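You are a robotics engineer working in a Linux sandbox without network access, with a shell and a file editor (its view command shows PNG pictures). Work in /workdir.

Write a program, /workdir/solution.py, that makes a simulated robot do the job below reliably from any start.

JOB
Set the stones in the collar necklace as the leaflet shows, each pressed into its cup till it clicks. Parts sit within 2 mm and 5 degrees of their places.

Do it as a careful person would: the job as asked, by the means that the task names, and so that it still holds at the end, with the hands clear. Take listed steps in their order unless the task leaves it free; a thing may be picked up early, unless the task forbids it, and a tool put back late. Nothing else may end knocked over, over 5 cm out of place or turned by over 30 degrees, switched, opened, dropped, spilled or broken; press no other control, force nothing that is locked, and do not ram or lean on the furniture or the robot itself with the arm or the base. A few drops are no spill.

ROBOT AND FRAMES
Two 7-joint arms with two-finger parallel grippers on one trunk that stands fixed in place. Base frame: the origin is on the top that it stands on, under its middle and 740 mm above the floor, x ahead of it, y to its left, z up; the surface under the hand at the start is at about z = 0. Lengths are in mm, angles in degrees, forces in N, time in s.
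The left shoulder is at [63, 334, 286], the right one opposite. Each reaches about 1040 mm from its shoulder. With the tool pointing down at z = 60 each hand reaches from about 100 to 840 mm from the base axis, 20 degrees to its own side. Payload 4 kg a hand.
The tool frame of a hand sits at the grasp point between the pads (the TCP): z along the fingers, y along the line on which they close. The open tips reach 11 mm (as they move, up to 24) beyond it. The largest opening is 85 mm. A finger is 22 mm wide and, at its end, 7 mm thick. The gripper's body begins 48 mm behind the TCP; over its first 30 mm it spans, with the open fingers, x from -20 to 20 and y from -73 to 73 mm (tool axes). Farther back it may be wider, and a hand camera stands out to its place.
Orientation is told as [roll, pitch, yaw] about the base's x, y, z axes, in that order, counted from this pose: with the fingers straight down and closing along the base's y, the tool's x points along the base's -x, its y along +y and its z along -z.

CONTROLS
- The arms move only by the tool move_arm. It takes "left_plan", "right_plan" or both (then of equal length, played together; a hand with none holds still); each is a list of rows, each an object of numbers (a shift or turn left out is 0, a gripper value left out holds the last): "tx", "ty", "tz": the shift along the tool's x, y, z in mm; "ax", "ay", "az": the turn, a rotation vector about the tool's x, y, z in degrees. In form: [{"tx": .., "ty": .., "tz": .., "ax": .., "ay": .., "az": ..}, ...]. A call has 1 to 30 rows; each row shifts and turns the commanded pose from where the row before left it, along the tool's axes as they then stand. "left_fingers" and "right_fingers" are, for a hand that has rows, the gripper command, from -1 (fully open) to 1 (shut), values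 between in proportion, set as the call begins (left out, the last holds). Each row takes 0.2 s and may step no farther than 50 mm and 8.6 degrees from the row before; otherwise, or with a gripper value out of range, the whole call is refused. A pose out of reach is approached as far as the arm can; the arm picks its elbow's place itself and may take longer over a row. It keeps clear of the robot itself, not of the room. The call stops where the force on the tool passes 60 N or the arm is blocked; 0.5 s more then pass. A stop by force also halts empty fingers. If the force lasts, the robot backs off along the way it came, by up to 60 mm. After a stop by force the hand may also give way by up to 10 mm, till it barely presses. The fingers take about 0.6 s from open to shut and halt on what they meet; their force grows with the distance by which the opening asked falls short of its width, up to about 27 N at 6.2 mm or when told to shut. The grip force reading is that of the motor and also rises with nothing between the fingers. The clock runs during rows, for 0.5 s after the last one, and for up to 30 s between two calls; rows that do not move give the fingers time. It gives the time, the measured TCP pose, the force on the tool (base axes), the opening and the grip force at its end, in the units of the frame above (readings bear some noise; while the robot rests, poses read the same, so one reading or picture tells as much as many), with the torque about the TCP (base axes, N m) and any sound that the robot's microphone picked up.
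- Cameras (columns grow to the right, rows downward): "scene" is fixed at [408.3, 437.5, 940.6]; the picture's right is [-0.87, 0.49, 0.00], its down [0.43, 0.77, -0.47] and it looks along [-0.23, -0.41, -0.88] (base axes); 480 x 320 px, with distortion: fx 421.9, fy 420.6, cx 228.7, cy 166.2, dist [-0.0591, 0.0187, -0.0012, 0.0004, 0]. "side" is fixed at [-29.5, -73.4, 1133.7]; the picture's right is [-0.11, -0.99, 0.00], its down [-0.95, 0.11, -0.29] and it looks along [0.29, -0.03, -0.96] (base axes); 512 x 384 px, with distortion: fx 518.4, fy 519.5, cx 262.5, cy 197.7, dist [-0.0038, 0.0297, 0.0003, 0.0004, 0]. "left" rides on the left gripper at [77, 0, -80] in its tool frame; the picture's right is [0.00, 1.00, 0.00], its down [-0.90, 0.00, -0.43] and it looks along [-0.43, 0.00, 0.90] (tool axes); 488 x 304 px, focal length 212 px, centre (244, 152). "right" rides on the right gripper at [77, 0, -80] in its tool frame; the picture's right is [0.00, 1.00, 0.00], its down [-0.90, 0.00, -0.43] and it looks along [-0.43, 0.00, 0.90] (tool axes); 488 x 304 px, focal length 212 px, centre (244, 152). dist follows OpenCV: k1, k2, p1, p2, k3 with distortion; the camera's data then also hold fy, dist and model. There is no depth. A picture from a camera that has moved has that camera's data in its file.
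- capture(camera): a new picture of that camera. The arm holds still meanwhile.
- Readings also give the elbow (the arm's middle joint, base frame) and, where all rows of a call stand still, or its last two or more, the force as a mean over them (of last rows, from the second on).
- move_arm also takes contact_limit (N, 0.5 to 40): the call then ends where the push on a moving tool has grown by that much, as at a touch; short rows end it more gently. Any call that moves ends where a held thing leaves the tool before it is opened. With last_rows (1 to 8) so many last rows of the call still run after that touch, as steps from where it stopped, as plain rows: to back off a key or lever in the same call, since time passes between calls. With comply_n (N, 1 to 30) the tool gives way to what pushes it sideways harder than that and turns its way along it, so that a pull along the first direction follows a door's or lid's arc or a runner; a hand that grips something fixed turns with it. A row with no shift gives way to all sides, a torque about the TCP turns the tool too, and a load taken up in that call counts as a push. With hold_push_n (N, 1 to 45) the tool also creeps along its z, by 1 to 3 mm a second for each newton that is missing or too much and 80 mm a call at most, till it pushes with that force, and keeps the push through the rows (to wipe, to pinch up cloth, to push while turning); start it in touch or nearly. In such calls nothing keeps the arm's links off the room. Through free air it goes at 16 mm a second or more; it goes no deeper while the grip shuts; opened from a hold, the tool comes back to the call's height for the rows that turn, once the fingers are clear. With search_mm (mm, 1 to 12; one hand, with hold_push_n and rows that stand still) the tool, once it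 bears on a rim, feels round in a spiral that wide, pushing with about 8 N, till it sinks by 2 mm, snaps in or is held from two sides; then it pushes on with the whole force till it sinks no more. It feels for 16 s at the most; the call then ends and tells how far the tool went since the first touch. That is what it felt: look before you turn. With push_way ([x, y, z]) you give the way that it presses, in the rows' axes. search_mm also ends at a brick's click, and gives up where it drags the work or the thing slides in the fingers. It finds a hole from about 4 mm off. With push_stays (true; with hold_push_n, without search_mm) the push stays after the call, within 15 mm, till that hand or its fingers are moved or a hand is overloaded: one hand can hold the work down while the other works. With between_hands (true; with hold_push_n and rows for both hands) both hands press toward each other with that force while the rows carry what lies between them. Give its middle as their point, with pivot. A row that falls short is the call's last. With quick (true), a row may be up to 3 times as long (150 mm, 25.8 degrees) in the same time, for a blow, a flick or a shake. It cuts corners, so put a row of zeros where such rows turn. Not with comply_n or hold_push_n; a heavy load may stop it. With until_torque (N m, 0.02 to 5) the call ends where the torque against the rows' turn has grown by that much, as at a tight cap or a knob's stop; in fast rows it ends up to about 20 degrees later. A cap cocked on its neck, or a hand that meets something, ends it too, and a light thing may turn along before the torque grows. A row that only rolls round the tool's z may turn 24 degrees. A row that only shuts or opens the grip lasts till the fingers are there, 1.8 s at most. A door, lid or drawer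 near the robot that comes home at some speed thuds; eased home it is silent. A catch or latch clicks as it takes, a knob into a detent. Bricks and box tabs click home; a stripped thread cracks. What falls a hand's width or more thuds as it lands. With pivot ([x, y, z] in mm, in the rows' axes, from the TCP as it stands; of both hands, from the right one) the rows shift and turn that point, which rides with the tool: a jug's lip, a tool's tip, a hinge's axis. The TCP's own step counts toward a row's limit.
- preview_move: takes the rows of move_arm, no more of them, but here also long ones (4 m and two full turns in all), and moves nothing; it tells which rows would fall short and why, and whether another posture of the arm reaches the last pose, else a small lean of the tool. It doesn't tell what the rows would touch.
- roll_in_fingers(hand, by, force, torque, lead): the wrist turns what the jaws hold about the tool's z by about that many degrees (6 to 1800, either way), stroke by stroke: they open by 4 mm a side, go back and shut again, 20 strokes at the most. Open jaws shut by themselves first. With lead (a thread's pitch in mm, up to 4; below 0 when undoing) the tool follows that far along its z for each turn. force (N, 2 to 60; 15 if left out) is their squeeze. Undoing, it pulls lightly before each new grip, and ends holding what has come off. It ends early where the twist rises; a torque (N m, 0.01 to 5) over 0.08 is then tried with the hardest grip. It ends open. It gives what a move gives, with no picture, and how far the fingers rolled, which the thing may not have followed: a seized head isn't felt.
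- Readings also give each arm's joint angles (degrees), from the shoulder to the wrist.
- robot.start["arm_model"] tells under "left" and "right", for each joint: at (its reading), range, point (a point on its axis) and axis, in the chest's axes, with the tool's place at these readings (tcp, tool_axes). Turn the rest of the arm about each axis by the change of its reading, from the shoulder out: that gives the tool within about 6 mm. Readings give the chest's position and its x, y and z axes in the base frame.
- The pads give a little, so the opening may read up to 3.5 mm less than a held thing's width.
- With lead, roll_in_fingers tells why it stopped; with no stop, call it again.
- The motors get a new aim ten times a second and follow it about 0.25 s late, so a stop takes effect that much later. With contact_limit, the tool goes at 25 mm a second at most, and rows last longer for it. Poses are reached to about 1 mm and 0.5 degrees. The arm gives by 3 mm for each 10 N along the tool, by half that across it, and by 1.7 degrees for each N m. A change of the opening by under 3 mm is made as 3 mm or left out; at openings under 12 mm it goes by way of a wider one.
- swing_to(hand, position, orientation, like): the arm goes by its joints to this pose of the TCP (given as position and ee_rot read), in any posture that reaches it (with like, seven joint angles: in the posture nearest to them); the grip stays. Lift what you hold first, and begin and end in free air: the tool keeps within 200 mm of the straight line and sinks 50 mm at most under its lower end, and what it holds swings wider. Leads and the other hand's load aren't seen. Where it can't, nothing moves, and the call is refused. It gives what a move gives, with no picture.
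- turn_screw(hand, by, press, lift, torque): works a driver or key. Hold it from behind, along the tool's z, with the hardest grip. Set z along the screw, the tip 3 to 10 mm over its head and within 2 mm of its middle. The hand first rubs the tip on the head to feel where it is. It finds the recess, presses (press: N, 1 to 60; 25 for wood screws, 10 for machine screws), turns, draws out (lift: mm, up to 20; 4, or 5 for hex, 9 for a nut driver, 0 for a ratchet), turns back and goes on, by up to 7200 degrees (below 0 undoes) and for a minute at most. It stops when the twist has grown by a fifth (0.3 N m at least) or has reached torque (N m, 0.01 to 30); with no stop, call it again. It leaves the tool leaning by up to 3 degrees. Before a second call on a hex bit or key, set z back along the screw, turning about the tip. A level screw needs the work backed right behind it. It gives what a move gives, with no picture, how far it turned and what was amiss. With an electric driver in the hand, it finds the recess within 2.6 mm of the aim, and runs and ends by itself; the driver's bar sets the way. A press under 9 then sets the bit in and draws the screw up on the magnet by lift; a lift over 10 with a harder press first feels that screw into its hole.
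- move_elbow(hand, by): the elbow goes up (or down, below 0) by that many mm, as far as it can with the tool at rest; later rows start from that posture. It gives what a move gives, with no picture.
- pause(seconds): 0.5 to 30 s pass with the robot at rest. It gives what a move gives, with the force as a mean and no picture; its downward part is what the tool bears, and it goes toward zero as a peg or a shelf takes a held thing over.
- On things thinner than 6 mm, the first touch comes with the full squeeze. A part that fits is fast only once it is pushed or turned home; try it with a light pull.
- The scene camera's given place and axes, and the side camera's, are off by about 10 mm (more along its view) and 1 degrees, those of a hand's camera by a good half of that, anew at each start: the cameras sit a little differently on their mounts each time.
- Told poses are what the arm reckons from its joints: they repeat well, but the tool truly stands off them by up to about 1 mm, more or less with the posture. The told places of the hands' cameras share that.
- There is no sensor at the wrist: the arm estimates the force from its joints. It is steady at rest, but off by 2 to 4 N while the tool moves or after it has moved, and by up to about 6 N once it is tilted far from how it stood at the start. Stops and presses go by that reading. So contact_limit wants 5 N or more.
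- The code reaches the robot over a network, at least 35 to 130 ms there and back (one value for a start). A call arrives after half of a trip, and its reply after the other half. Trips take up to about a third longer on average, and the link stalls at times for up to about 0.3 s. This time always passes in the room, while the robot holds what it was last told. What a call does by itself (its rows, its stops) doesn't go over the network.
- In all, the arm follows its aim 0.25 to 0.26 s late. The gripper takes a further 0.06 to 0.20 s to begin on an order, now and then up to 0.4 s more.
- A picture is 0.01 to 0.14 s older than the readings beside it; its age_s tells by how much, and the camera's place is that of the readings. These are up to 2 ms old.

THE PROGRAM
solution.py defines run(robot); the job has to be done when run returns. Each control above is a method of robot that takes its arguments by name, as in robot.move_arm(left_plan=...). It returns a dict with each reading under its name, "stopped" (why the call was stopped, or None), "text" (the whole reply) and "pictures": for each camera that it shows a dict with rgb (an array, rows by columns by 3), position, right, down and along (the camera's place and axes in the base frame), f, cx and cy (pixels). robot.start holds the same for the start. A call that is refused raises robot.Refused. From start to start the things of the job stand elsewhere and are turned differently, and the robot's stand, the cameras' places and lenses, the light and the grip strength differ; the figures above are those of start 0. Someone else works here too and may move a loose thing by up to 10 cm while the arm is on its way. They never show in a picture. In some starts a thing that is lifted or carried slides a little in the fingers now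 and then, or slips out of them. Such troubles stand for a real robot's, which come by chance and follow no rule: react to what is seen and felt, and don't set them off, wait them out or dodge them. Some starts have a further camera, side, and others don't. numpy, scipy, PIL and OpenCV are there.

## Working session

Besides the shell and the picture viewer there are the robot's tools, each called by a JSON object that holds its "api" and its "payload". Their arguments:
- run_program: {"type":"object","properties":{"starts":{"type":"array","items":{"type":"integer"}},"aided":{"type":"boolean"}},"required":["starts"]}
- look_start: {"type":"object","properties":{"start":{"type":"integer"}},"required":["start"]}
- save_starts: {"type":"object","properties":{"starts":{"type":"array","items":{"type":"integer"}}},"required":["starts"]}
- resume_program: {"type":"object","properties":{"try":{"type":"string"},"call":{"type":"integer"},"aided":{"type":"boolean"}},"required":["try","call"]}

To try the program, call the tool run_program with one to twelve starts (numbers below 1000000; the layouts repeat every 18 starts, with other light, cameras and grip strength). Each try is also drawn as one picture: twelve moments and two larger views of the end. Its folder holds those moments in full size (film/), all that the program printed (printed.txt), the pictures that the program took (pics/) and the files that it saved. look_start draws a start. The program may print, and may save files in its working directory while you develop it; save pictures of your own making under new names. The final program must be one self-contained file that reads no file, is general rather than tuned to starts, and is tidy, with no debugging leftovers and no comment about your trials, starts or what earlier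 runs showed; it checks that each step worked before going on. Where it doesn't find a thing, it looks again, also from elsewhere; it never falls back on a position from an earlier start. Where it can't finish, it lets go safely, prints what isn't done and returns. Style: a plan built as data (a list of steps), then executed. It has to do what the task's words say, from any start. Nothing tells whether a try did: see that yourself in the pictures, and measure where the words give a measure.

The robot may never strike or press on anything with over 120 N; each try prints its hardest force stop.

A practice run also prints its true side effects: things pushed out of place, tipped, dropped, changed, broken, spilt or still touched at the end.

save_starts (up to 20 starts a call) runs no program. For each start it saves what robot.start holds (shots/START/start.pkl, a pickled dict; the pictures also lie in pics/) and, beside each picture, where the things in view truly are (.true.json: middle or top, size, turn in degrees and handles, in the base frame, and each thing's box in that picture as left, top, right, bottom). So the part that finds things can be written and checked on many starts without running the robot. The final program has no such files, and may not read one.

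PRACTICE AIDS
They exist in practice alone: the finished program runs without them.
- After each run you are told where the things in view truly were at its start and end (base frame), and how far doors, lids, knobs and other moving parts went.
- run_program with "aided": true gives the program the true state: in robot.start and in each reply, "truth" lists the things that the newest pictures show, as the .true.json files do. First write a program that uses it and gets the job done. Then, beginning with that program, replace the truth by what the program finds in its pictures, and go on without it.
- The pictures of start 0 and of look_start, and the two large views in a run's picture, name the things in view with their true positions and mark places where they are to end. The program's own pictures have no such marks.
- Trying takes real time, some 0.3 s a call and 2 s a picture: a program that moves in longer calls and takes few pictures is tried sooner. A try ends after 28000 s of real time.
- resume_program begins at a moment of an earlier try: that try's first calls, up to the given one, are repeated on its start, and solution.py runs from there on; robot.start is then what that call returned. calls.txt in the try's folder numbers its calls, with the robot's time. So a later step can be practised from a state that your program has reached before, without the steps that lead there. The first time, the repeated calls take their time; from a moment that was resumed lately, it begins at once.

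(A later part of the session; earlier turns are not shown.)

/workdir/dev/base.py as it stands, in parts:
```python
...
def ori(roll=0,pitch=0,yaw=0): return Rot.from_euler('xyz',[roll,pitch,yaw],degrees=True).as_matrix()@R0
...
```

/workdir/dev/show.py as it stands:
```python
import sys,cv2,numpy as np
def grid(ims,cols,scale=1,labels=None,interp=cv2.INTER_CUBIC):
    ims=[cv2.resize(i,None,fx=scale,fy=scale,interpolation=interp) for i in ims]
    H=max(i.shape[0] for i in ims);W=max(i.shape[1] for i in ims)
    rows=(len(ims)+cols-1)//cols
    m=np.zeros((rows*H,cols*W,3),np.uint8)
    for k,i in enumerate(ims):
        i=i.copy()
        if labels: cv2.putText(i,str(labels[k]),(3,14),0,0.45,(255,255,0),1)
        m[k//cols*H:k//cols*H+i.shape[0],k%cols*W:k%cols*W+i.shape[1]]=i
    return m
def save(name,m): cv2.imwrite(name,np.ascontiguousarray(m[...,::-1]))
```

View /workdir/dev/a.png

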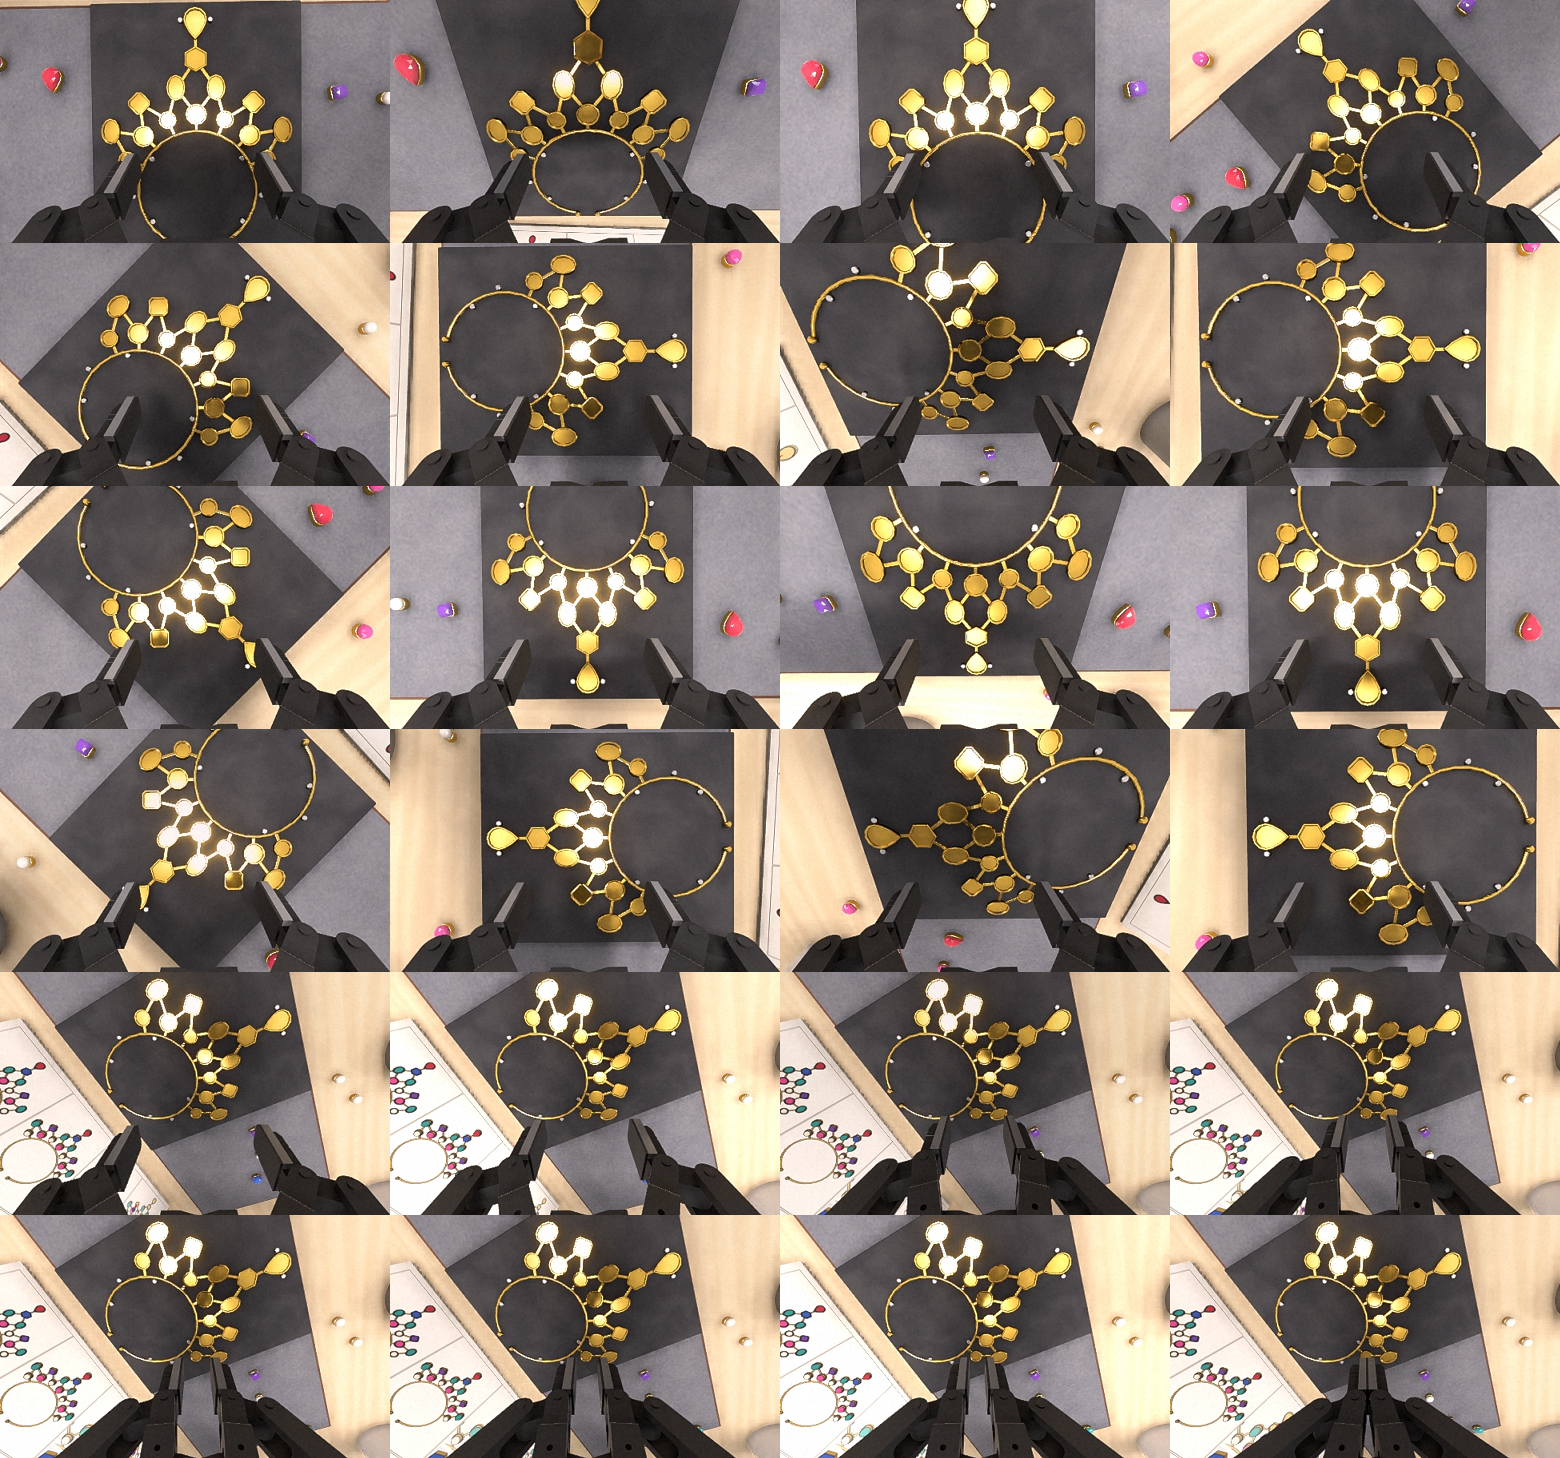

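```bash
cd /workdir; cat > dev/t1.py <<'E'
import sys; sys.path.insert(0,'dev')
from show import *; from base import *
np.set_printoptions(precision=2,suppress=True,linewidth=150)
L=pickle.load(open('runs/005_start0/log.pkl','rb'))
st=pickle.load(open('shots/0/start.pkl','rb'))
def fk(m,q):
    R=np.eye(3);t=np.zeros(3)
    for p,a,q0,qi in zip(m['point'],m['axis'],m['at'],q):
        p=np.array(p);a=np.array(a)/np.linalg.norm(a)
        Ri=Rot.from_rotvec(a*(qi-q0),degrees=True).as_matrix()
        t=t+R@(p-Ri@p);R=R@Ri
    return R@np.array(m['tcp'])+t+np.array(st['chest position']),R@np.array(m['tool_axes']).T
for l in L:
    p=l['pic'];r=l['reading']
    Rc=np.array([p['right'],p['down'],p['along']]).T
    Rt=ori(*r['left_ee_rot']);pt=np.array(r['left_position'])
    pf,Rf=fk(st['arm_model']['left'],r['left_joint angles'])
    print(Rt.T@(p['position']-pt),Rot.from_matrix(Rt.T@Rc).as_euler('xyz',degrees=True),p['age_s'],'fk',pf-pt,Rot.from_matrix(Rt.T@Rf).as_rotvec(degrees=True))
ims=[]
for l in [L[i] for i in (0,5,9,13,2,7)]:
    p=l['pic']
    xs=np.arange(150,430,.5);ys=np.arange(0,-240,-.5)
    X,Y=np.meshgrid(xs[::-1],ys,indexing='ij')
    P=np.stack([X,Y,X*0+25],-1)-p['position']
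    z=P@p['along'];u=P@p['right']/z*p['f']+p['cx'];v=P@p['down']/z*p['f']+p['cy']
    ims.append(cv2.remap(p['rgb'],u.astype('f4'),v.astype('f4'),cv2.INTER_CUBIC))
save('dev/a.png',grid(ims,3))
E
python3 dev/t1.py
```

```text
[ 77.35  -0.47 -80.26] [-25.46   0.08  89.93] 0.048 fk [-0.14  0.14 -0.04] [-0.    0.04 -0.05]
[ 77.    -0.07 -80.4 ] [-25.46   0.17  90.08] 0.04 fk [-0.51 -0.28  0.21] [ 0.02 -0.01  0.09]
[ 77.04  -0.48 -79.96] [-25.49   0.15  89.98] 0.049 fk [-0.24 -0.4  -0.01] [0.05 0.03 0.06]
[ 77.16  -0.58 -80.29] [-25.41   0.03  90.  ] 0.024 fk [0.09 0.11 0.41] [ 0.03 -0.08 -0.08]
[ 76.89  -0.37 -79.89] [-25.61  -0.    90.02] 0.032 fk [ 0.45  0.14 -0.45] [ 0.05 -0.06 -0.06]
[ 77.57  -0.3  -80.5 ] [-25.56   0.16  90.01] 0.03 fk [-0.38  0.41  0.06] [-0.1  -0.02  0.02]
[ 77.48   0.38 -80.53] [-25.61   0.01  90.06] 0.032 fk [-0.23  0.01  0.4 ] [ 0.01 -0.04  0.04]
[ 77.58  -0.08 -80.23] [-25.63   0.07  90.07] 0.017 fk [ 0.98 -0.3   0.43] [0.09 0.02 0.05]
[ 77.56   0.4  -79.73] [-25.61  -0.07  90.03] 0.016 fk [-0.31 -0.1  -0.12] [-0.02 -0.04  0.03]
[ 77.21   0.42 -80.36] [-25.51  -0.03  90.15] 0.034 fk [ 0.1  -0.12  0.05] [-0.03 -0.02 -0.01]
[ 77.04  -0.01 -80.27] [-25.53  -0.13  89.96] 0.02 fk [ 0.28  0.49 -0.26] [ 0.06 -0.01 -0.08]
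[ 76.72   0.51 -80.48] [-25.46  -0.1   90.17] 0.039 fk [-0.58  0.14 -0.13] [ 0.04 -0.02 -0.  ]
[ 76.61  -0.05 -80.46] [-25.38   0.    90.13] 0.047 fk [0.28 0.22 0.15] [-0.04  0.09 -0.01]
[ 76.69   0.04 -80.29] [-25.34   0.01  90.12] 0.032 fk [-0.22  0.3  -0.1 ] [0.06 0.09 0.07]
[ 76.74   0.47 -80.34] [-25.35  -0.05  90.1 ] 0.024 fk [-0.74 -0.05 -0.21] [0.09 0.07 0.12]
[ 76.91   0.2  -80.25] [-25.44  -0.    90.08] 0.026 fk [-0.24 -0.16  0.3 ] [ 0.02 -0.02  0.02]
[ 77.25  -0.05 -80.3 ] [-25.61   0.1   90.06] 0.046 fk [0.43 0.15 0.18] [ 0.04 -0.04 -0.03]
[ 77.25  -0.05 -80.3 ] [-25.62   0.11  90.06] 0.045 fk [0.43 0.15 0.28] [ 0.04 -0.04 -0.03]
[ 77.25  -0.05 -80.3 ] [-25.62   0.11  90.06] 0.02 fk [0.43 0.15 0.28] [ 0.04 -0.04 -0.03]
[ 77.25  -0.05 -80.3 ] [-25.62   0.11  90.06] 0.03 fk [0.43 0.15 0.28] [ 0.04 -0.04 -0.03]
[ 77.25  -0.05 -80.3 ] [-25.62   0.11  90.06] 0.049 fk [0.43 0.15 0.28] [ 0.04 -0.04 -0.03]
[ 77.25  -0.05 -80.3 ] [-25.62   0.11  90.06] 0.048 fk [0.43 0.15 0.28] [ 0.04 -0.04 -0.03]
[ 77.25  -0.05 -80.3 ] [-25.62   0.11  90.06] 0.047 fk [0.43 0.15 0.28] [ 0.04 -0.04 -0.03]
[ 77.16  -0.01 -80.3 ] [-25.62   0.11  90.06] 0.023 fk [0.43 0.15 0.38] [ 0.04 -0.04 -0.03]
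```

View /workdir/dev/a.png

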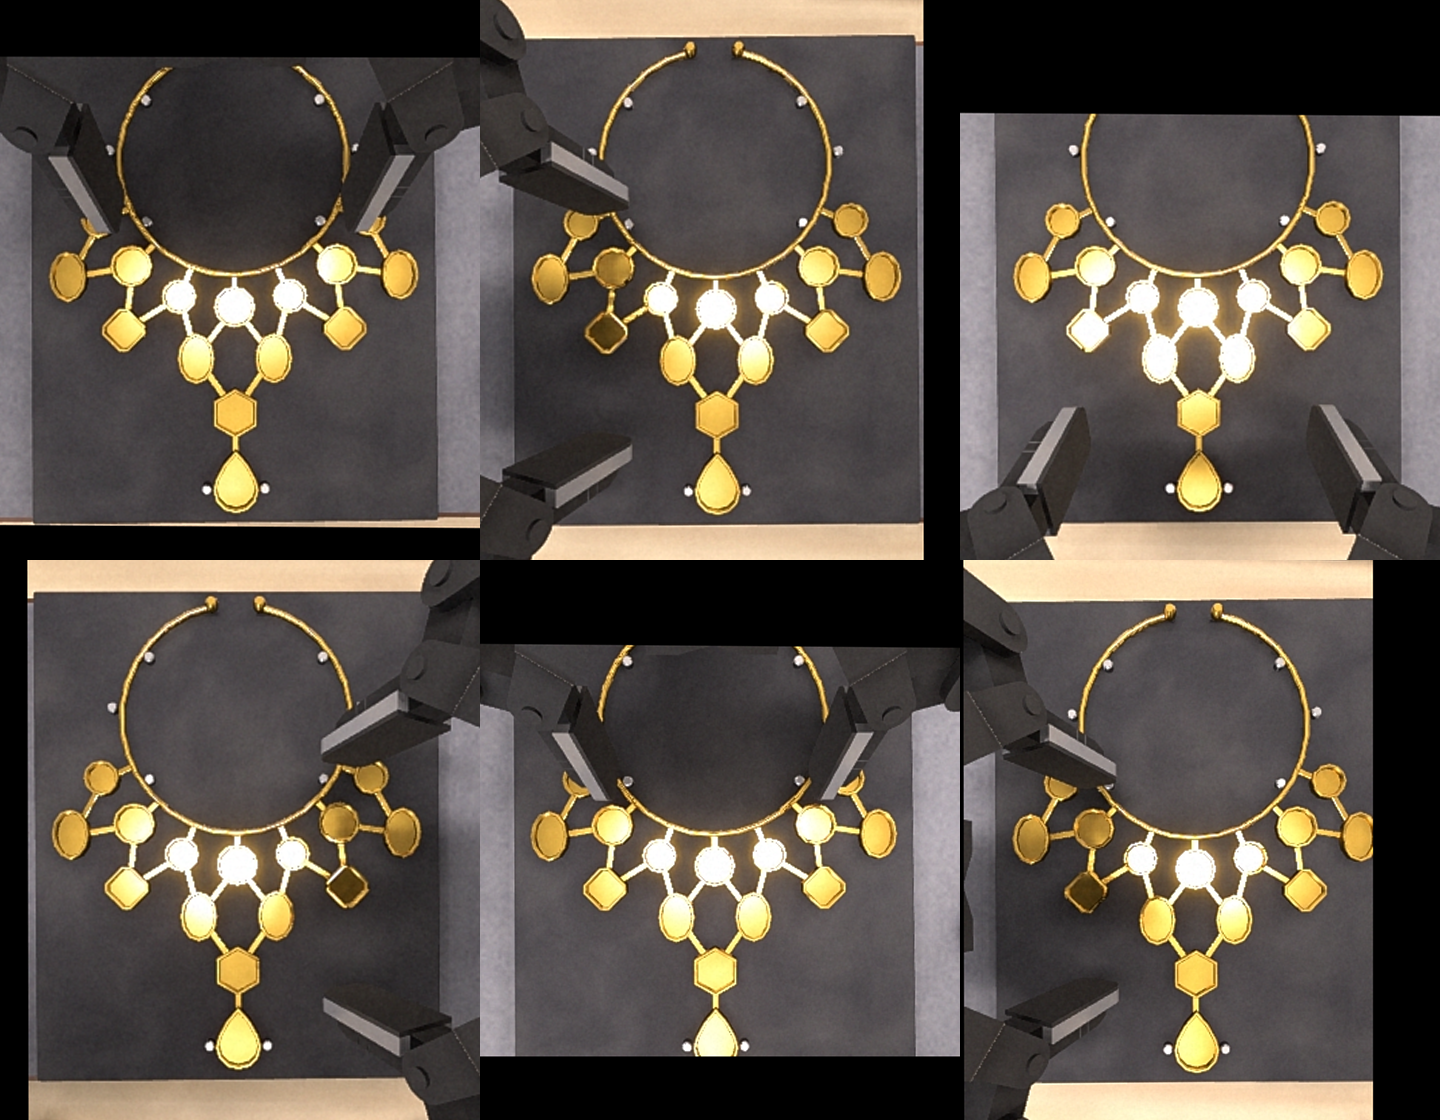

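```bash
cd /workdir; cat > dev/base.py <<'E'
import numpy as np, pickle, time
from scipy.spatial.transform import Rotation as Rot
R0=np.diag([-1.,1.,-1.])
def ori(roll=0,pitch=0,yaw=0): return Rot.from_euler('xyz',[roll,pitch,yaw],degrees=True).as_matrix()@R0
def rpy(R): return [float(a) for a in Rot.from_matrix(R@R0).as_euler('xyz',degrees=True)]
class Rig:
    def __init__(s,robot):
        s.r=robot; s.last=robot.start; s.log=[]
        s.cmd={h:s.pose(h) for h in ('left','right')}
    def pose(s,h): return np.array(s.last[h+'_position'],float), ori(*s.last[h+'_ee_rot'])
    def rows(s,h,way,step=45,turn=8):
        p,R=s.cmd[h]; rows=[]
        for q,Q in way:
            q=np.array(q,float)
            rv=Rot.from_matrix(R.T@Q).as_rotvec(degrees=True)
            if np.linalg.norm(rv)<.01: rv=rv*0
            n=max(1,int(np.ceil(max(np.linalg.norm(q-p)/step,np.linalg.norm(rv)/turn))))
            d=(q-p)/n; dR=Rot.from_rotvec(rv/n,degrees=True).as_matrix()
            for i in range(n):
                t=R.T@d
                rows.append(dict(zip(('tx','ty','tz','ax','ay','az'),map(float,[*t,*(rv/n)]))))
                R=R@dR
            p=q
        return rows
    def go(s,h,*way,step=45,turn=8,fingers=None,show=True,**kw):
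        rows=s.rows(h,way,step,turn)
        for i in range(0,len(rows),30):
            a={h+'_plan':rows[i:i+30]}
            if fingers is not None: a[h+'_fingers']=fingers
            s.last=s.r.move_arm(**a,**kw)
            if s.last['stopped']: break
        s.cmd[h]=(np.array(way[-1][0],float),way[-1][1])
        short=np.linalg.norm(s.pose(h)[0]-s.cmd[h][0])>2.5
        if show or short: s.tell(h,f'go {np.round(way[-1][0],1)}')
        if s.last['stopped'] or short: s.cmd[h]=s.pose(h)
        return s.last
    def grip(s,h,gap,show=True):
        s.last=s.r.move_arm(**{h+'_plan':[{}],h+'_fingers':1-gap/42.5})
        if show: s.tell(h,f'grip {gap}')
    def swing(s,h,p,R,like=None):
        s.last=s.r.swing_to(hand=h,position=[float(a) for a in p],orientation=rpy(R),**({'like':like} if like else {})); s.cmd[h]=s.pose(h); s.tell(h,'swing')
    def tell(s,h,m=''):
        L=s.last
        known=('left_','right_','chest','stopped','text','clock','pictures','truth')
        print(m,'| t',L['clock'],L[h+'_position'],L[h+'_ee_rot'],'F',L[h+'_wrist_force'],'gap',L[h+'_finger_gap'],L[h+'_finger_force'],'J',[round(a) for a in L[h+'_joint angles']],L['stopped'], {k:v for k,v in L.items() if not k.startswith(known) and 'joints allow' not in k})
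    def snap(s,c,tag=''):
        r=s.r.capture(camera=c)
        s.log.append(dict(tag=tag,cam=c,pic=r['pictures'][c],reading={k:v for k,v in s.last.items() if k!='pictures'},truth=r.get('truth')))
        return r
    def save(s,name='log.pkl'):
        pickle.dump(s.log,open(name,'wb'))
def look_R(along,up):
    a=np.array(along,float);a/=np.linalg.norm(a);u=np.array(up,float);u-=a*(u@a);u/=np.linalg.norm(u)
    x=-.43*a+.903*u; z=.903*a+.43*u; x/=np.linalg.norm(x); z-=x*(x@z); z/=np.linalg.norm(z)
    return np.array([x,np.cross(z,x),z]).T
E
cat > dev/e3.py <<'E'
def run(robot):
  g=Rig(robot)
  try:
    h='left'
    T=robot.start['truth']
    def find(n,y): return min([t for t in T if t['name'].startswith(n)],key=lambda t:abs(t['centre'][1]-y))
    g.go(h,([380,0,200],ori()),fingers=1)
    g.go(h,([380,60,45],ori()))
    g.go(h,([380,60,25],ori()),step=2,contact_limit=5)
    g.go(h,([380,60,200],ori()))
    M=np.array([400,-60,300.])
    Rr=look_R([0,1,-.0],[-1,0,0])
    cam=M+[0,-58,-24]
    pr=cam-Rr@np.array([77,0,-80])
    far=pr+[0,-130,60]
    g.go('right',([480,-300,330],ori(0,0,0)),([480,-300,330],ori(0,0,-25)),(far,Rr))
    for n,y in (('pearl',86),('square',34),('hex',145),('oval',210),('tear',-273),('round',-336)):
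        t=find(n,y); c=np.array(t['centre'])
        per={'pearl':30,'square':90,'hex':60,'oval':180,'tear':180,'round':30}[n]
        yaw=(t['yaw']+90+40)%per-40
        if n in('tear','round'): g.go('right',(far+[60,-150,0],Rr))
        R=ori(0,0,yaw)
        g.go(h,([c[0],c[1],150],R),fingers=0.1,show=False)
        g.go(h,([c[0],c[1],c[2]+40],R),show=False); g.snap(h,n+' pre')
        g.go(h,([c[0],c[1],c[2]-6+24+5],R),step=10)
        g.grip(h,0); g.snap(h,n+' held')
        g.go(h,([c[0],c[1],150],R),(M,ori(0,0,90)))
        if n in('tear','round'): g.go('right',(far,Rr))
        g.go('right',(pr+[0,-130,0],Rr),(pr,Rr))
        g.snap('right',n)
        for yw in (60,0): g.go(h,(M,ori(0,0,yw)),show=False); g.snap('right',n)
        for ro in (-30,30): g.go(h,(M,ori(ro,0,0)@Rot.from_euler('z',-90,degrees=True).as_matrix()),show=False); g.snap('right',n)
        g.go(h,(M,ori(0,0,90)),show=False)
        g.go('right',(pr+[0,-130,0],Rr),(far,Rr),show=False)
        if n in('tear','round'): g.go('right',(far+[60,-150,0],Rr))
        g.go(h,([c[0],c[1],150],R),([c[0],c[1],c[2]-6+24+5],R),step=25)
        g.grip(h,38,False)
        g.go(h,([c[0],c[1],150],R),show=False)
        if n in('tear','round'): g.go(h,([380,60,200],ori())); g.go('right',(far,Rr))
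  finally:
    g.save()
E
cat dev/base.py dev/e3.py > solution.py
```

```text
(no output)
```

{"api": "run_program", "payload": {"starts": [0], "aided": true}}

```text
start 0: the program ran to its end; ended at 211 s after 147 calls; force stops 6, the hardest at 60 N; side effects: none; picture: runs/006_start0/film.png
truly, at the start (base frame, mm): pearl stone middle [94.0, 49.0, 6.0], turned -49.0 degrees; round stone middle [107.0, -223.0, 6.0], turned 11.0 degrees; pearl stone middle [262.0, 86.0, 16.0], turned 54.0 degrees; round stone middle [218.0, -336.0, 16.0], turned 81.0 degrees; pearl stone middle [259.0, 272.0, 6.0], turned 171.0 degrees; round stone middle [183.0, -429.0, 16.0], turned -31.0 degrees; pearl stone middle [114.0, 2.0, 6.0], turned 76.0 degrees; oval stone middle [199.0, 210.0, 16.0], turned 41.0 degrees; square stone middle [244.0, 162.0, 16.0], turned -60.0 degrees; oval stone middle [237.0, -377.0, 16.0], turned -124.0 degrees; oval stone middle [237.0, -429.0, 16.0], turned -131.0 degrees; square stone middle [255.0, 34.0, 16.0], turned -123.0 degrees; oval stone middle [183.0, -377.0, 16.0], turned -145.0 degrees; hexagon stone middle [284.0, 145.0, 16.0], turned -83.0 degrees; teardrop stone middle [238.0, -273.0, 16.0], turned -88.0 degrees; necklace leaflet middle [575.0, -53.0, 133.0], turned -93.0 degrees
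truly, at the end (base frame, mm): pearl stone middle [94.0, 49.0, 6.0], turned -49.0 degrees; round stone middle [107.0, -223.0, 6.0], turned 11.0 degrees; pearl stone middle [259.0, 89.0, 16.0], turned 53.0 degrees; round stone middle [210.0, -314.0, 16.0], turned 23.0 degrees; pearl stone middle [259.0, 272.0, 6.0], turned 171.0 degrees; round stone middle [183.0, -429.0, 16.0], turned -31.0 degrees; pearl stone middle [114.0, 2.0, 6.0], turned 76.0 degrees; oval stone middle [199.0, 210.0, 16.0], turned 41.0 degrees; square stone middle [244.0, 162.0, 16.0], turned -60.0 degrees; oval stone middle [237.0, -377.0, 16.0], turned -124.0 degrees; oval stone middle [237.0, -429.0, 16.0], turned -131.0 degrees; square stone middle [322.0, 59.0, 16.0], turned -123.0 degrees; oval stone middle [183.0, -377.0, 16.0], turned -145.0 degrees; hexagon stone middle [283.0, 145.0, 16.0], turned -84.0 degrees; teardrop stone middle [221.0, -270.0, 16.0], turned -90.0 degrees; necklace leaflet middle [577.0, -50.0, 133.0], turned -92.0 degrees
[0.2, 0.1, 90.3] F [-1.2, -1.3, -0.8] gap 17.6 26.5 J [42, 30, -11, 68, 5, 82, 37] None {'stops so far': '5, the hardest at 60 N'}
go [ 435.1 -142.7  336. ] | t 185.5 [434.2, -141.8, 336.0] [90.7, 0.2, 25.6] F [2.1, -2.7, -2.5] gap 85.2 0.2 J [-31, 54, -37, 91, -48, 94, -139] None {'stops so far': '5, the hardest at 60 N'}
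go [435.1 -12.7 276. ] | t 187.5 [440.2, -20.1, 269.8] [92.1, 0.1, 24.3] F [5.4, 1.6, -5.5] gap 84.4 0.1 J [-19, 63, -38, 93, -53, 78, -132] stopped in row 5 (left hand): the force on the tool passed its limit at 60 N (the readings are from after the stop) (hand on the other arm); the commanded pose is now the measured one {'stops so far': '6, the hardest at 60 N'}
go [400. -60. 300.] | t 189.0 [400.1, -40.8, 299.4] [-1.2, 2.9, 62.5] F [-1.9, 3.7, 2.0] gap 17.6 26.2 J [35, 27, -18, 74, 6, 78, 65] None {'stops so far': '6, the hardest at 60 N'}
go [400. -60. 300.] | t 194.2 [396.8, -65.0, 302.5] [-0.2, 29.6, 89.2] F [-4.2, -6.8, 2.8] gap 17.6 26.2 J [18, 19, -24, 94, -20, 51, 62] None {'stops so far': '6, the hardest at 60 N'}
go [400. -60. 300.] | t 196.6 [404.3, -48.5, 305.3] [-1.2, -28.5, 93.2] F [-7.5, 21.3, 12.9] gap 17.6 26.6 J [58, 49, 5, 39, 14, 116, 36] None {'stops so far': '6, the hardest at 60 N'}
go [400. -60. 300.] | t 198.2 [400.8, -59.6, 297.6] [0.1, -0.4, 90.0] F [-3.4, 16.2, 8.7] gap 17.6 26.7 J [48, 30, -2, 68, 1, 82, 40] None {'stops so far': '6, the hardest at 60 N'}
go [ 435.1 -142.7  336. ] | t 199.7 [433.5, -143.9, 339.2] [89.4, -0.1, 25.4] F [1.9, -1.4, -5.1] gap 85.2 0.0 J [-31, 53, -36, 91, -48, 94, -139] None {'stops so far': '6, the hardest at 60 N'}
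go [ 495.1 -292.7  336. ] | t 201.1 [496.2, -292.8, 334.9] [90.0, -0.3, 25.7] F [2.4, -0.3, -2.4] gap 85.2 0.1 J [-37, 63, -32, 65, -42, 116, -148] None {'stops so far': '6, the hardest at 60 N'}
go [ 218. -336.   39.] | t 205.2 [200.0, -333.4, 133.2] [-0.3, 1.5, -41.2] F [0.0, -0.5, 0.7] gap 0.0 20.4 J [70, 65, -29, 34, 25, 86, 135] stopped in row 18 (left hand): the held thing left the tool; the commanded pose is now the measured one {'heard': 'thud', 'stops so far': '6, the hardest at 60 N'}
go [380  60 200] | t 209.9 [380.4, 60.1, 200.5] [-0.1, 0.2, -0.2] F [-0.4, -0.4, 0.2] gap 38.0 0.2 J [21, 24, -26, 100, 12, 59, 129] None {'stops so far': '6, the hardest at 60 N'}
go [ 435.1 -142.7  336. ] | t 211.2 [435.3, -142.5, 335.4] [90.3, -0.3, 25.9] F [2.2, -1.9, -3.1] gap 85.2 0.1 J [-31, 54, -36, 90, -48, 95, -138] None {'stops so far': '6, the hardest at 60 N'}
```

```bash
cd /workdir; head -24 runs/006_start0/printed.txt | cut -c1-330; python3 -c "
import sys; sys.path.insert(0,'dev')
from show import *; import pickle
L=pickle.load(open('runs/006_start0/log.pkl','rb'))
save('dev/a.png',grid([l['pic']['rgb'] for l in L],7,0.55,[l['tag'] for l in L]))
"
```

```text
go [380   0 200] | t 1.6 [379.4, 0.6, 200.2] [0.2, 0.1, -0.1] F [-0.1, -0.8, 0.2] gap 0.0 21.9 J [43, 26, -4, 93, 2, 61, 133] None {}
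go [380  60  45] | t 2.9 [379.6, 60.3, 44.8] [0.1, 0.2, -0.1] F [-0.8, 0.6, -0.1] gap 0.0 21.9 J [38, 37, -3, 111, 3, 32, 137] None {}
go [380  60  25] | t 5.1 [379.5, 60.0, 34.4] [0.1, 0.2, 0.0] F [-0.1, 0.1, 0.1] gap 0.0 17.0 J [38, 38, -3, 111, 4, 30, 137] stopped in row 8 (left hand): the force on the tool changed by as much as was asked; the commanded pose now lies on the row's line, as far along as the tool got {}
go [380  60 200] | t 6.4 [379.5, 60.3, 200.4] [-0.1, -0.2, -0.1] F [-0.9, -1.1, 1.0] gap 0.0 22.6 J [37, 21, -4, 101, 2, 57, 138] None {}
go [ 435.1 -142.7  336. ] | t 11.7 [435.0, -143.2, 337.0] [90.0, -0.1, 25.5] F [3.1, -1.4, -2.5] gap 85.2 0.0 J [-5, 47, 9, 92, -64, 118, -123] None {}
go [262.  86.  39.] | t 15.6 [262.1, 85.8, 38.9] [0.2, -0.1, -35.8] F [0.0, -0.1, 0.7] gap 38.0 0.0 J [44, 32, -8, 130, 14, 19, 152] None {}
grip 0 | t 16.7 [262.0, 86.0, 38.7] [0.2, -0.2, -35.8] F [-0.2, 0.0, 0.9] gap 14.0 26.5 J [44, 32, -8, 130, 14, 19, 151] None {}
go [400. -60. 300.] | t 21.1 [399.3, -58.9, 300.1] [-0.1, 0.1, 90.3] F [-0.6, 0.9, -0.9] gap 14.0 26.3 J [55, 29, 11, 69, -5, 82, 45] None {}
go [435.1 -12.7 276. ] | t 22.7 [443.2, -35.2, 275.2] [92.9, -0.9, 24.5] F [4.5, -46.8, -1.7] gap 85.5 0.0 J [-6, 56, -12, 93, -66, 97, -122] None {}
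go [400. -60. 300.] | t 23.9 [401.0, -45.8, 302.6] [-0.6, 2.3, 78.7] F [-4.7, -1.5, 1.6] gap 14.0 26.5 J [51, 26, 8, 73, -5, 79, 58] stopped in row 4 (right hand): the force on the tool passed its limit at 60 N (the readings are from after the stop) (hand on the other arm); the commanded pose is now the measured one {'the right 
go [400. -60. 300.] | t 26.5 [401.7, -58.0, 298.3] [0.1, -0.1, 0.1] F [0.1, 0.0, 0.8] gap 14.0 26.9 J [43, 30, -9, 69, 5, 82, 128] None {'stops so far': '1, the hardest at 60 N'}
go [400. -60. 300.] | t 29.5 [397.5, -64.0, 302.6] [-0.6, 30.1, 89.3] F [-5.3, -6.9, 4.4] gap 14.0 26.5 J [36, 17, 1, 95, -31, 54, 71] None {'stops so far': '1, the hardest at 60 N'}
go [400. -60. 300.] | t 31.7 [404.5, -50.8, 304.3] [-0.9, -28.4, 92.8] F [-6.3, 14.1, 11.2] gap 14.0 26.6 J [60, 49, 12, 38, 9, 116, 39] None {'stops so far': '1, the hardest at 60 N'}
go [400. -60. 300.] | t 33.1 [400.3, -60.9, 296.3] [0.8, -1.0, 89.5] F [-0.4, 8.3, 6.6] gap 14.0 26.6 J [53, 30, 7, 68, -4, 84, 44] None {'stops so far': '1, the hardest at 60 N'}
go [ 435.1 -142.7  336. ] | t 34.7 [433.3, -135.2, 333.8] [89.9, -0.1, 25.1] F [3.0, -0.7, -3.8] gap 85.2 0.1 J [-18, 48, -13, 92, -58, 105, -129] None {'stops so far': '1, the hardest at 60 N'}
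go [262.  86.  39.] | t 39.4 [259.8, 88.7, 38.6] [0.1, 1.0, -37.1] F [-0.1, -0.6, 1.1] gap 14.0 26.6 J [40, 32, -13, 130, 19, 21, 148] None {'stops so far': '1, the hardest at 60 N'}
go [255.  34.  39.] | t 44.7 [255.3, 33.6, 39.1] [0.1, -0.1, -33.5] F [-0.1, 0.0, -0.5] gap 38.4 0.0 J [46, 34, -14, 123, 19, 24, 138] None {'stops so far': '1, the hardest at 60 N'}
grip 0 | t 45.8 [254.9, 34.2, 38.4] [0.1, -0.1, -33.0] F [-0.7, -1.1, -1.5] gap 0.0 22.3 J [46, 34, -14, 123, 19, 24, 138] None {'stops so far': '1, the hardest at 60 N'}
go [400. -60. 300.] | t 50.2 [399.7, -61.0, 300.8] [-0.1, -0.1, 90.0] F [0.2, -0.1, -1.8] gap 0.0 21.6 J [53, 29, 6, 68, -3, 82, 44] None {'stops so far': '1, the hardest at 60 N'}
go [435.1 -12.7 276. ] | t 51.8 [442.3, -35.1, 272.6] [92.9, -1.2, 25.2] F [2.7, -46.9, -3.8] gap 86.5 1.2 J [-8, 57, -15, 92, -64, 95, -123] None {'stops so far': '1, the hardest at 60 N'}
go [400. -60. 300.] | t 52.9 [402.8, -53.5, 302.4] [-0.9, 2.2, 84.9] F [-0.7, -0.5, 0.6] gap 0.0 21.5 J [50, 27, 4, 72, -3, 79, 50] stopped in row 3 (right hand): the force on the tool passed its limit at 60 N (the readings are from after the stop); the commanded pose is now the measured one {'stops so far': '2, the hardest at 6
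go [400. -60. 300.] | t 58.7 [398.8, -61.1, 302.8] [0.0, 30.1, 89.4] F [-1.7, -4.5, 2.6] gap 0.0 21.6 J [30, 17, -6, 95, -28, 53, 69] None {'stops so far': '2, the hardest at 60 N'}
go [ 435.1 -142.7  336. ] | t 63.9 [433.0, -132.9, 335.1] [89.7, -0.1, 25.5] F [2.4, -1.0, -4.1] gap 85.2 0.0 J [-16, 48, -12, 92, -58, 106, -129] None {'stops so far': '2, the hardest at 60 N'}
go [255.  34.  39.] | t 68.6 [254.6, 35.1, 36.0] [0.0, 0.1, -32.8] F [-0.3, -1.4, -0.5] gap 0.0 21.7 J [43, 35, -18, 123, 24, 25, 132] None {'stops so far': '2, the hardest at 60 N'}
```

View /workdir/dev/a.png

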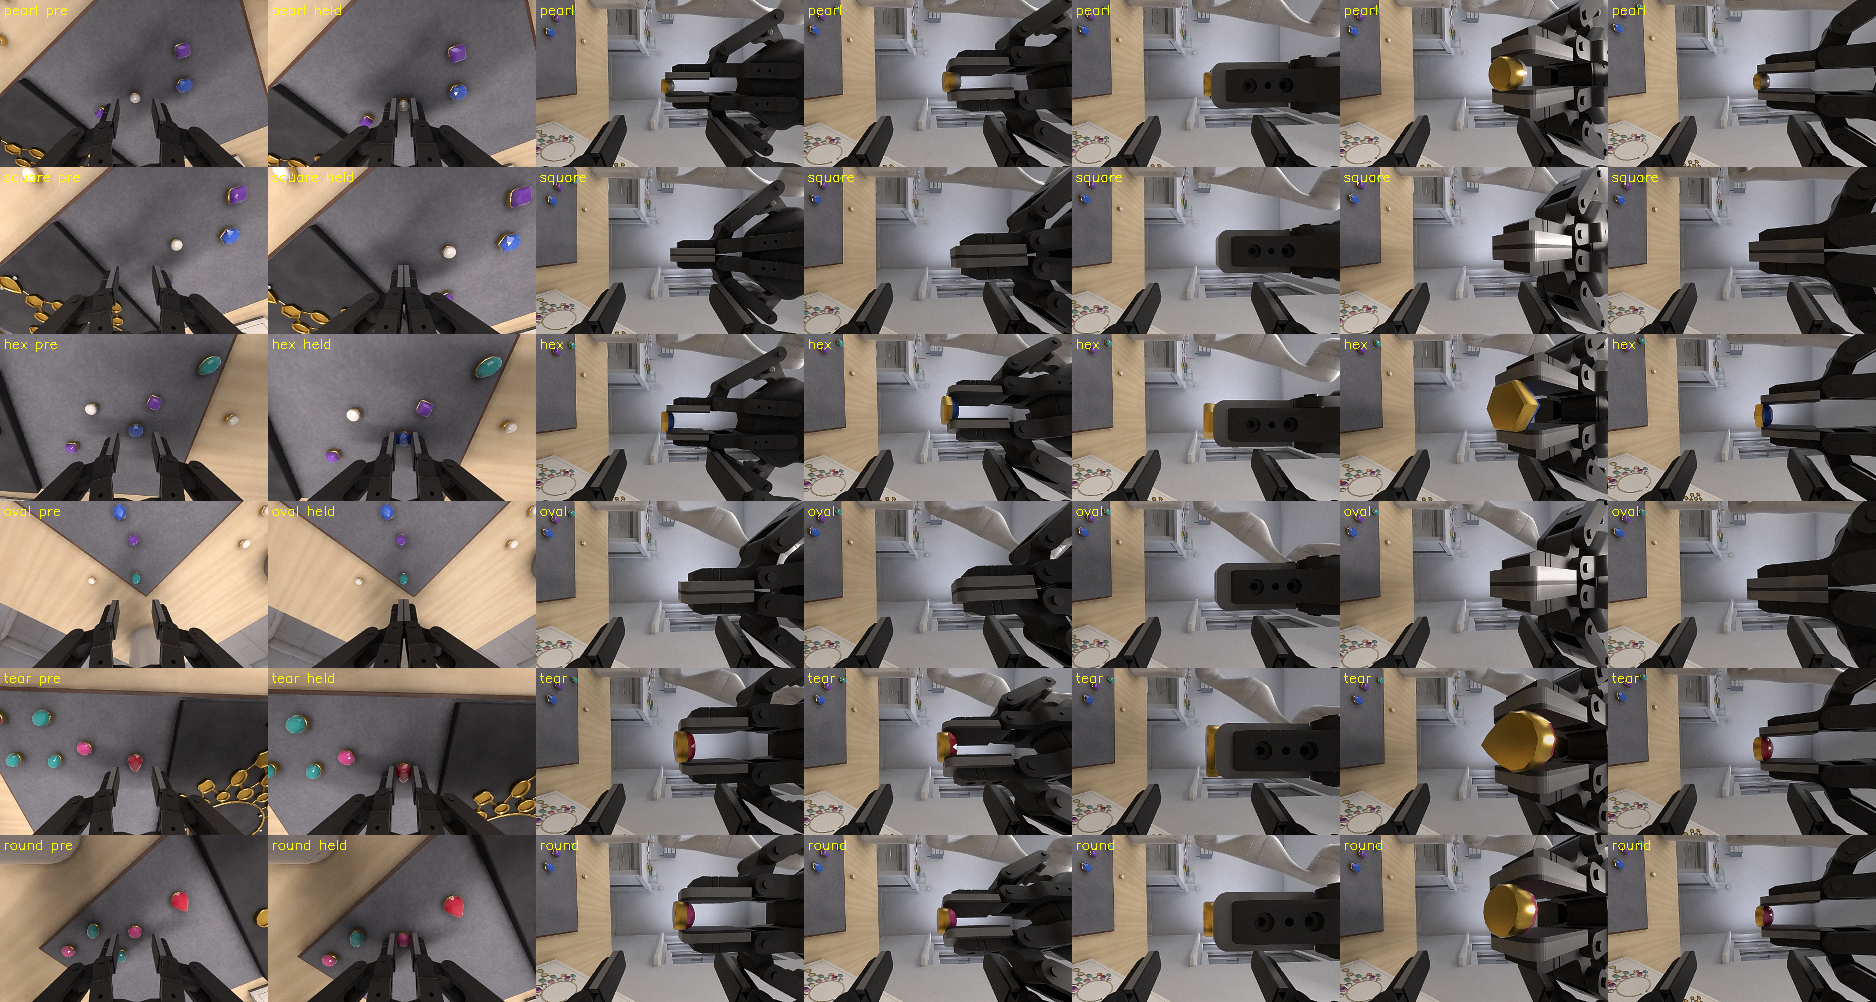

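```bash
cd /workdir; python3 -c "
import sys; sys.path.insert(0,'dev')
from show import *; import pickle
L=pickle.load(open('runs/006_start0/log.pkl','rb'))
ims=[]
for r in (0,2,4,5):
    ims.append(L[r*7+1]['pic']['rgb'][130:260,179:309])
    ims+= [L[r*7+k]['pic']['rgb'][80:210,220:350] for k in (2,4,5)]
save('dev/a.png',grid(ims,4,3))
"; grep -n "thud\|left the" runs/006_start0/printed.txt | cut -c1-300
```

```text
75:go [ 218. -336.   39.] | t 205.2 [200.0, -333.4, 133.2] [-0.3, 1.5, -41.2] F [0.0, -0.5, 0.7] gap 0.0 20.4 J [70, 65, -29, 34, 25, 86, 135] stopped in row 18 (left hand): the held thing left the tool; the commanded pose is now the measured one {'heard': 'thud', 'stops so far': '6, the hardest at 
```

View /workdir/dev/a.png

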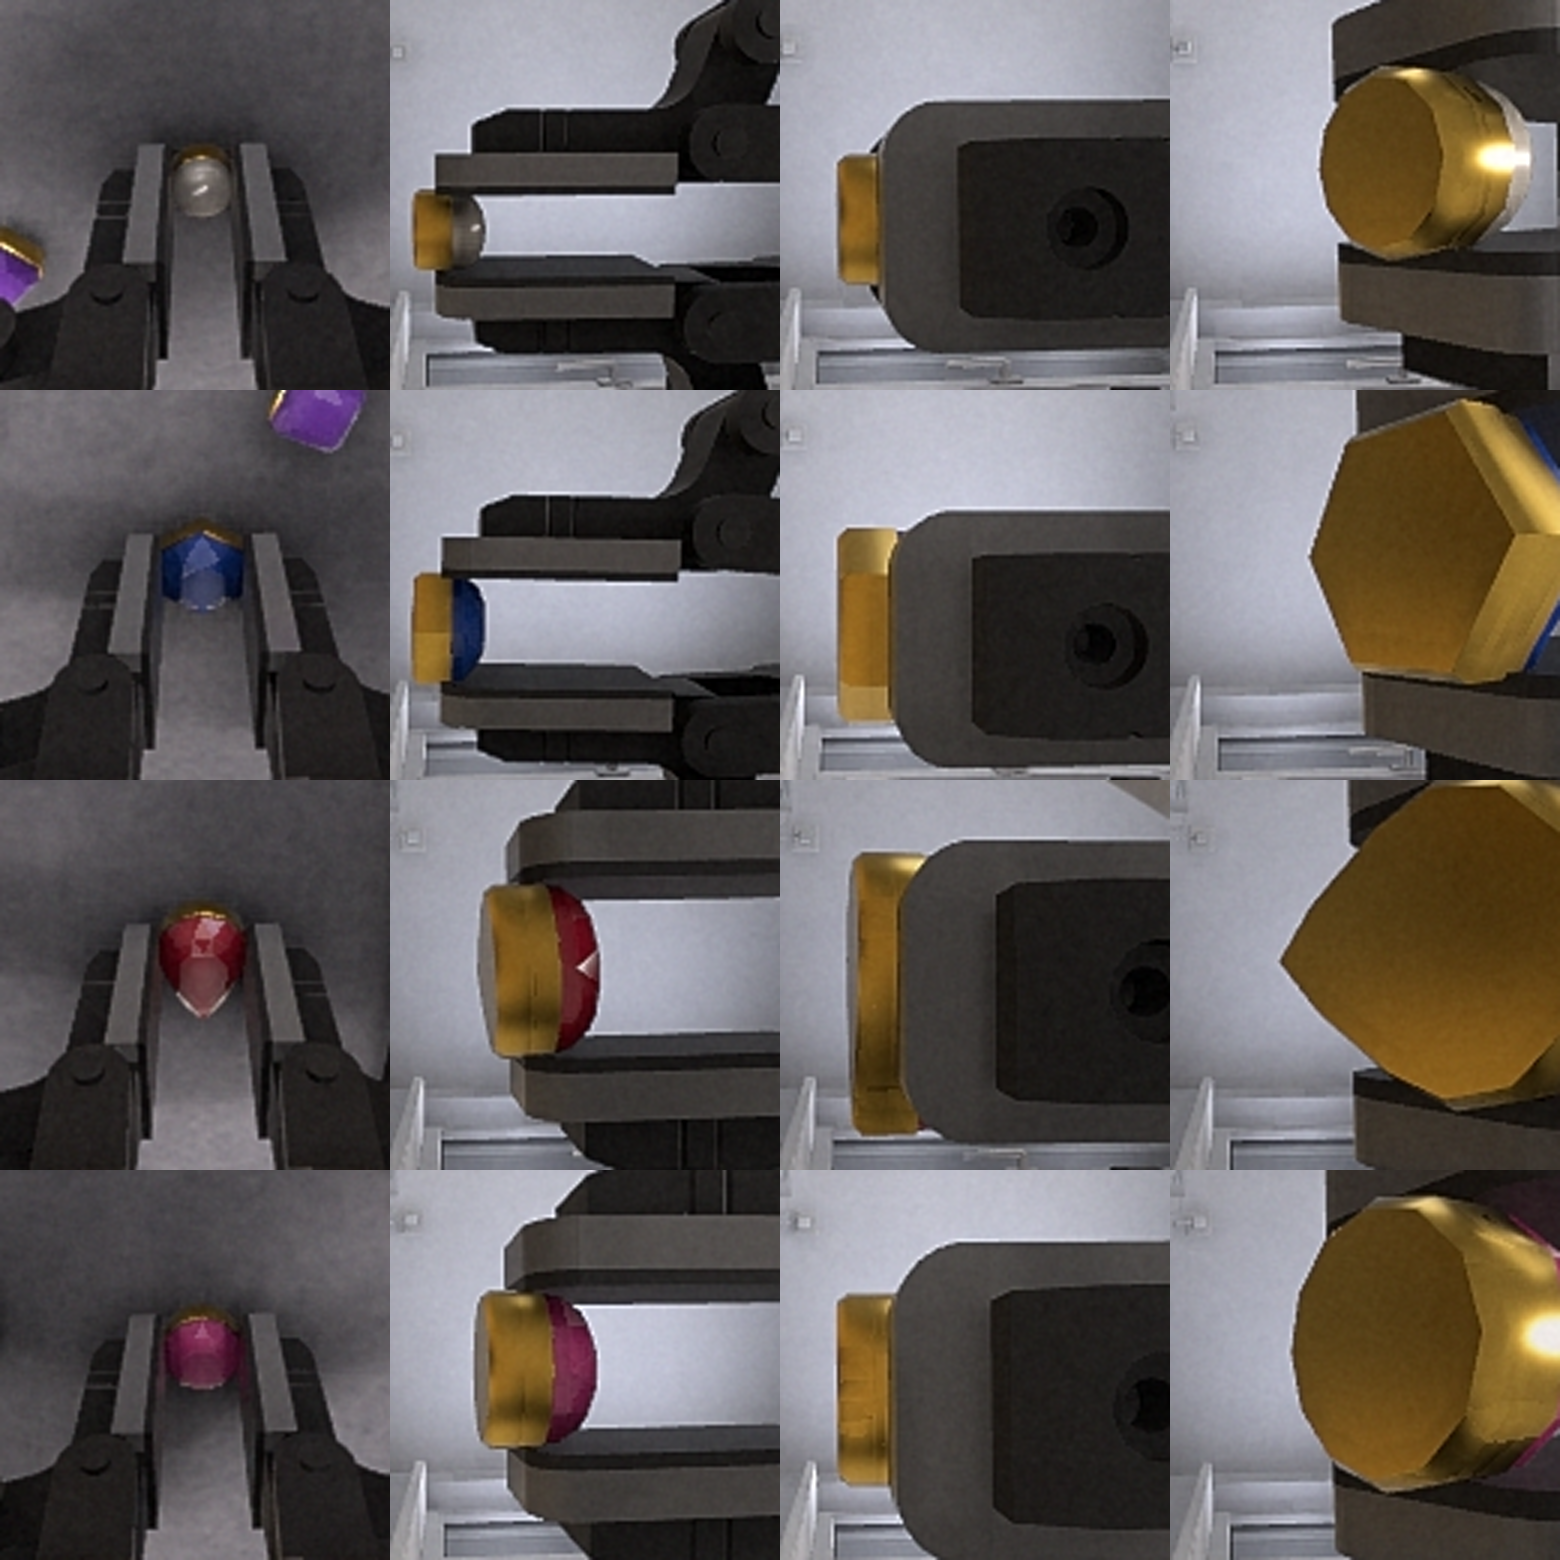

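```bash
cd /workdir; python3 -c "
import sys; sys.path.insert(0,'dev')
from show import *; import pickle
L=pickle.load(open('runs/004_start0/log.pkl','rb'))
M=pickle.load(open('runs/005_start0/log.pkl','rb'))
ims=[L[13]['pic']['rgb'][100:240,60:340],L[14]['pic']['rgb'][65:205,60:340],L[14]['pic']['rgb'][160:300,60:340],M[14]['pic']['rgb'][50:190,80:360]]
save('dev/a.png',grid(ims,2,3.4))
"
```

```text
(no output)
```

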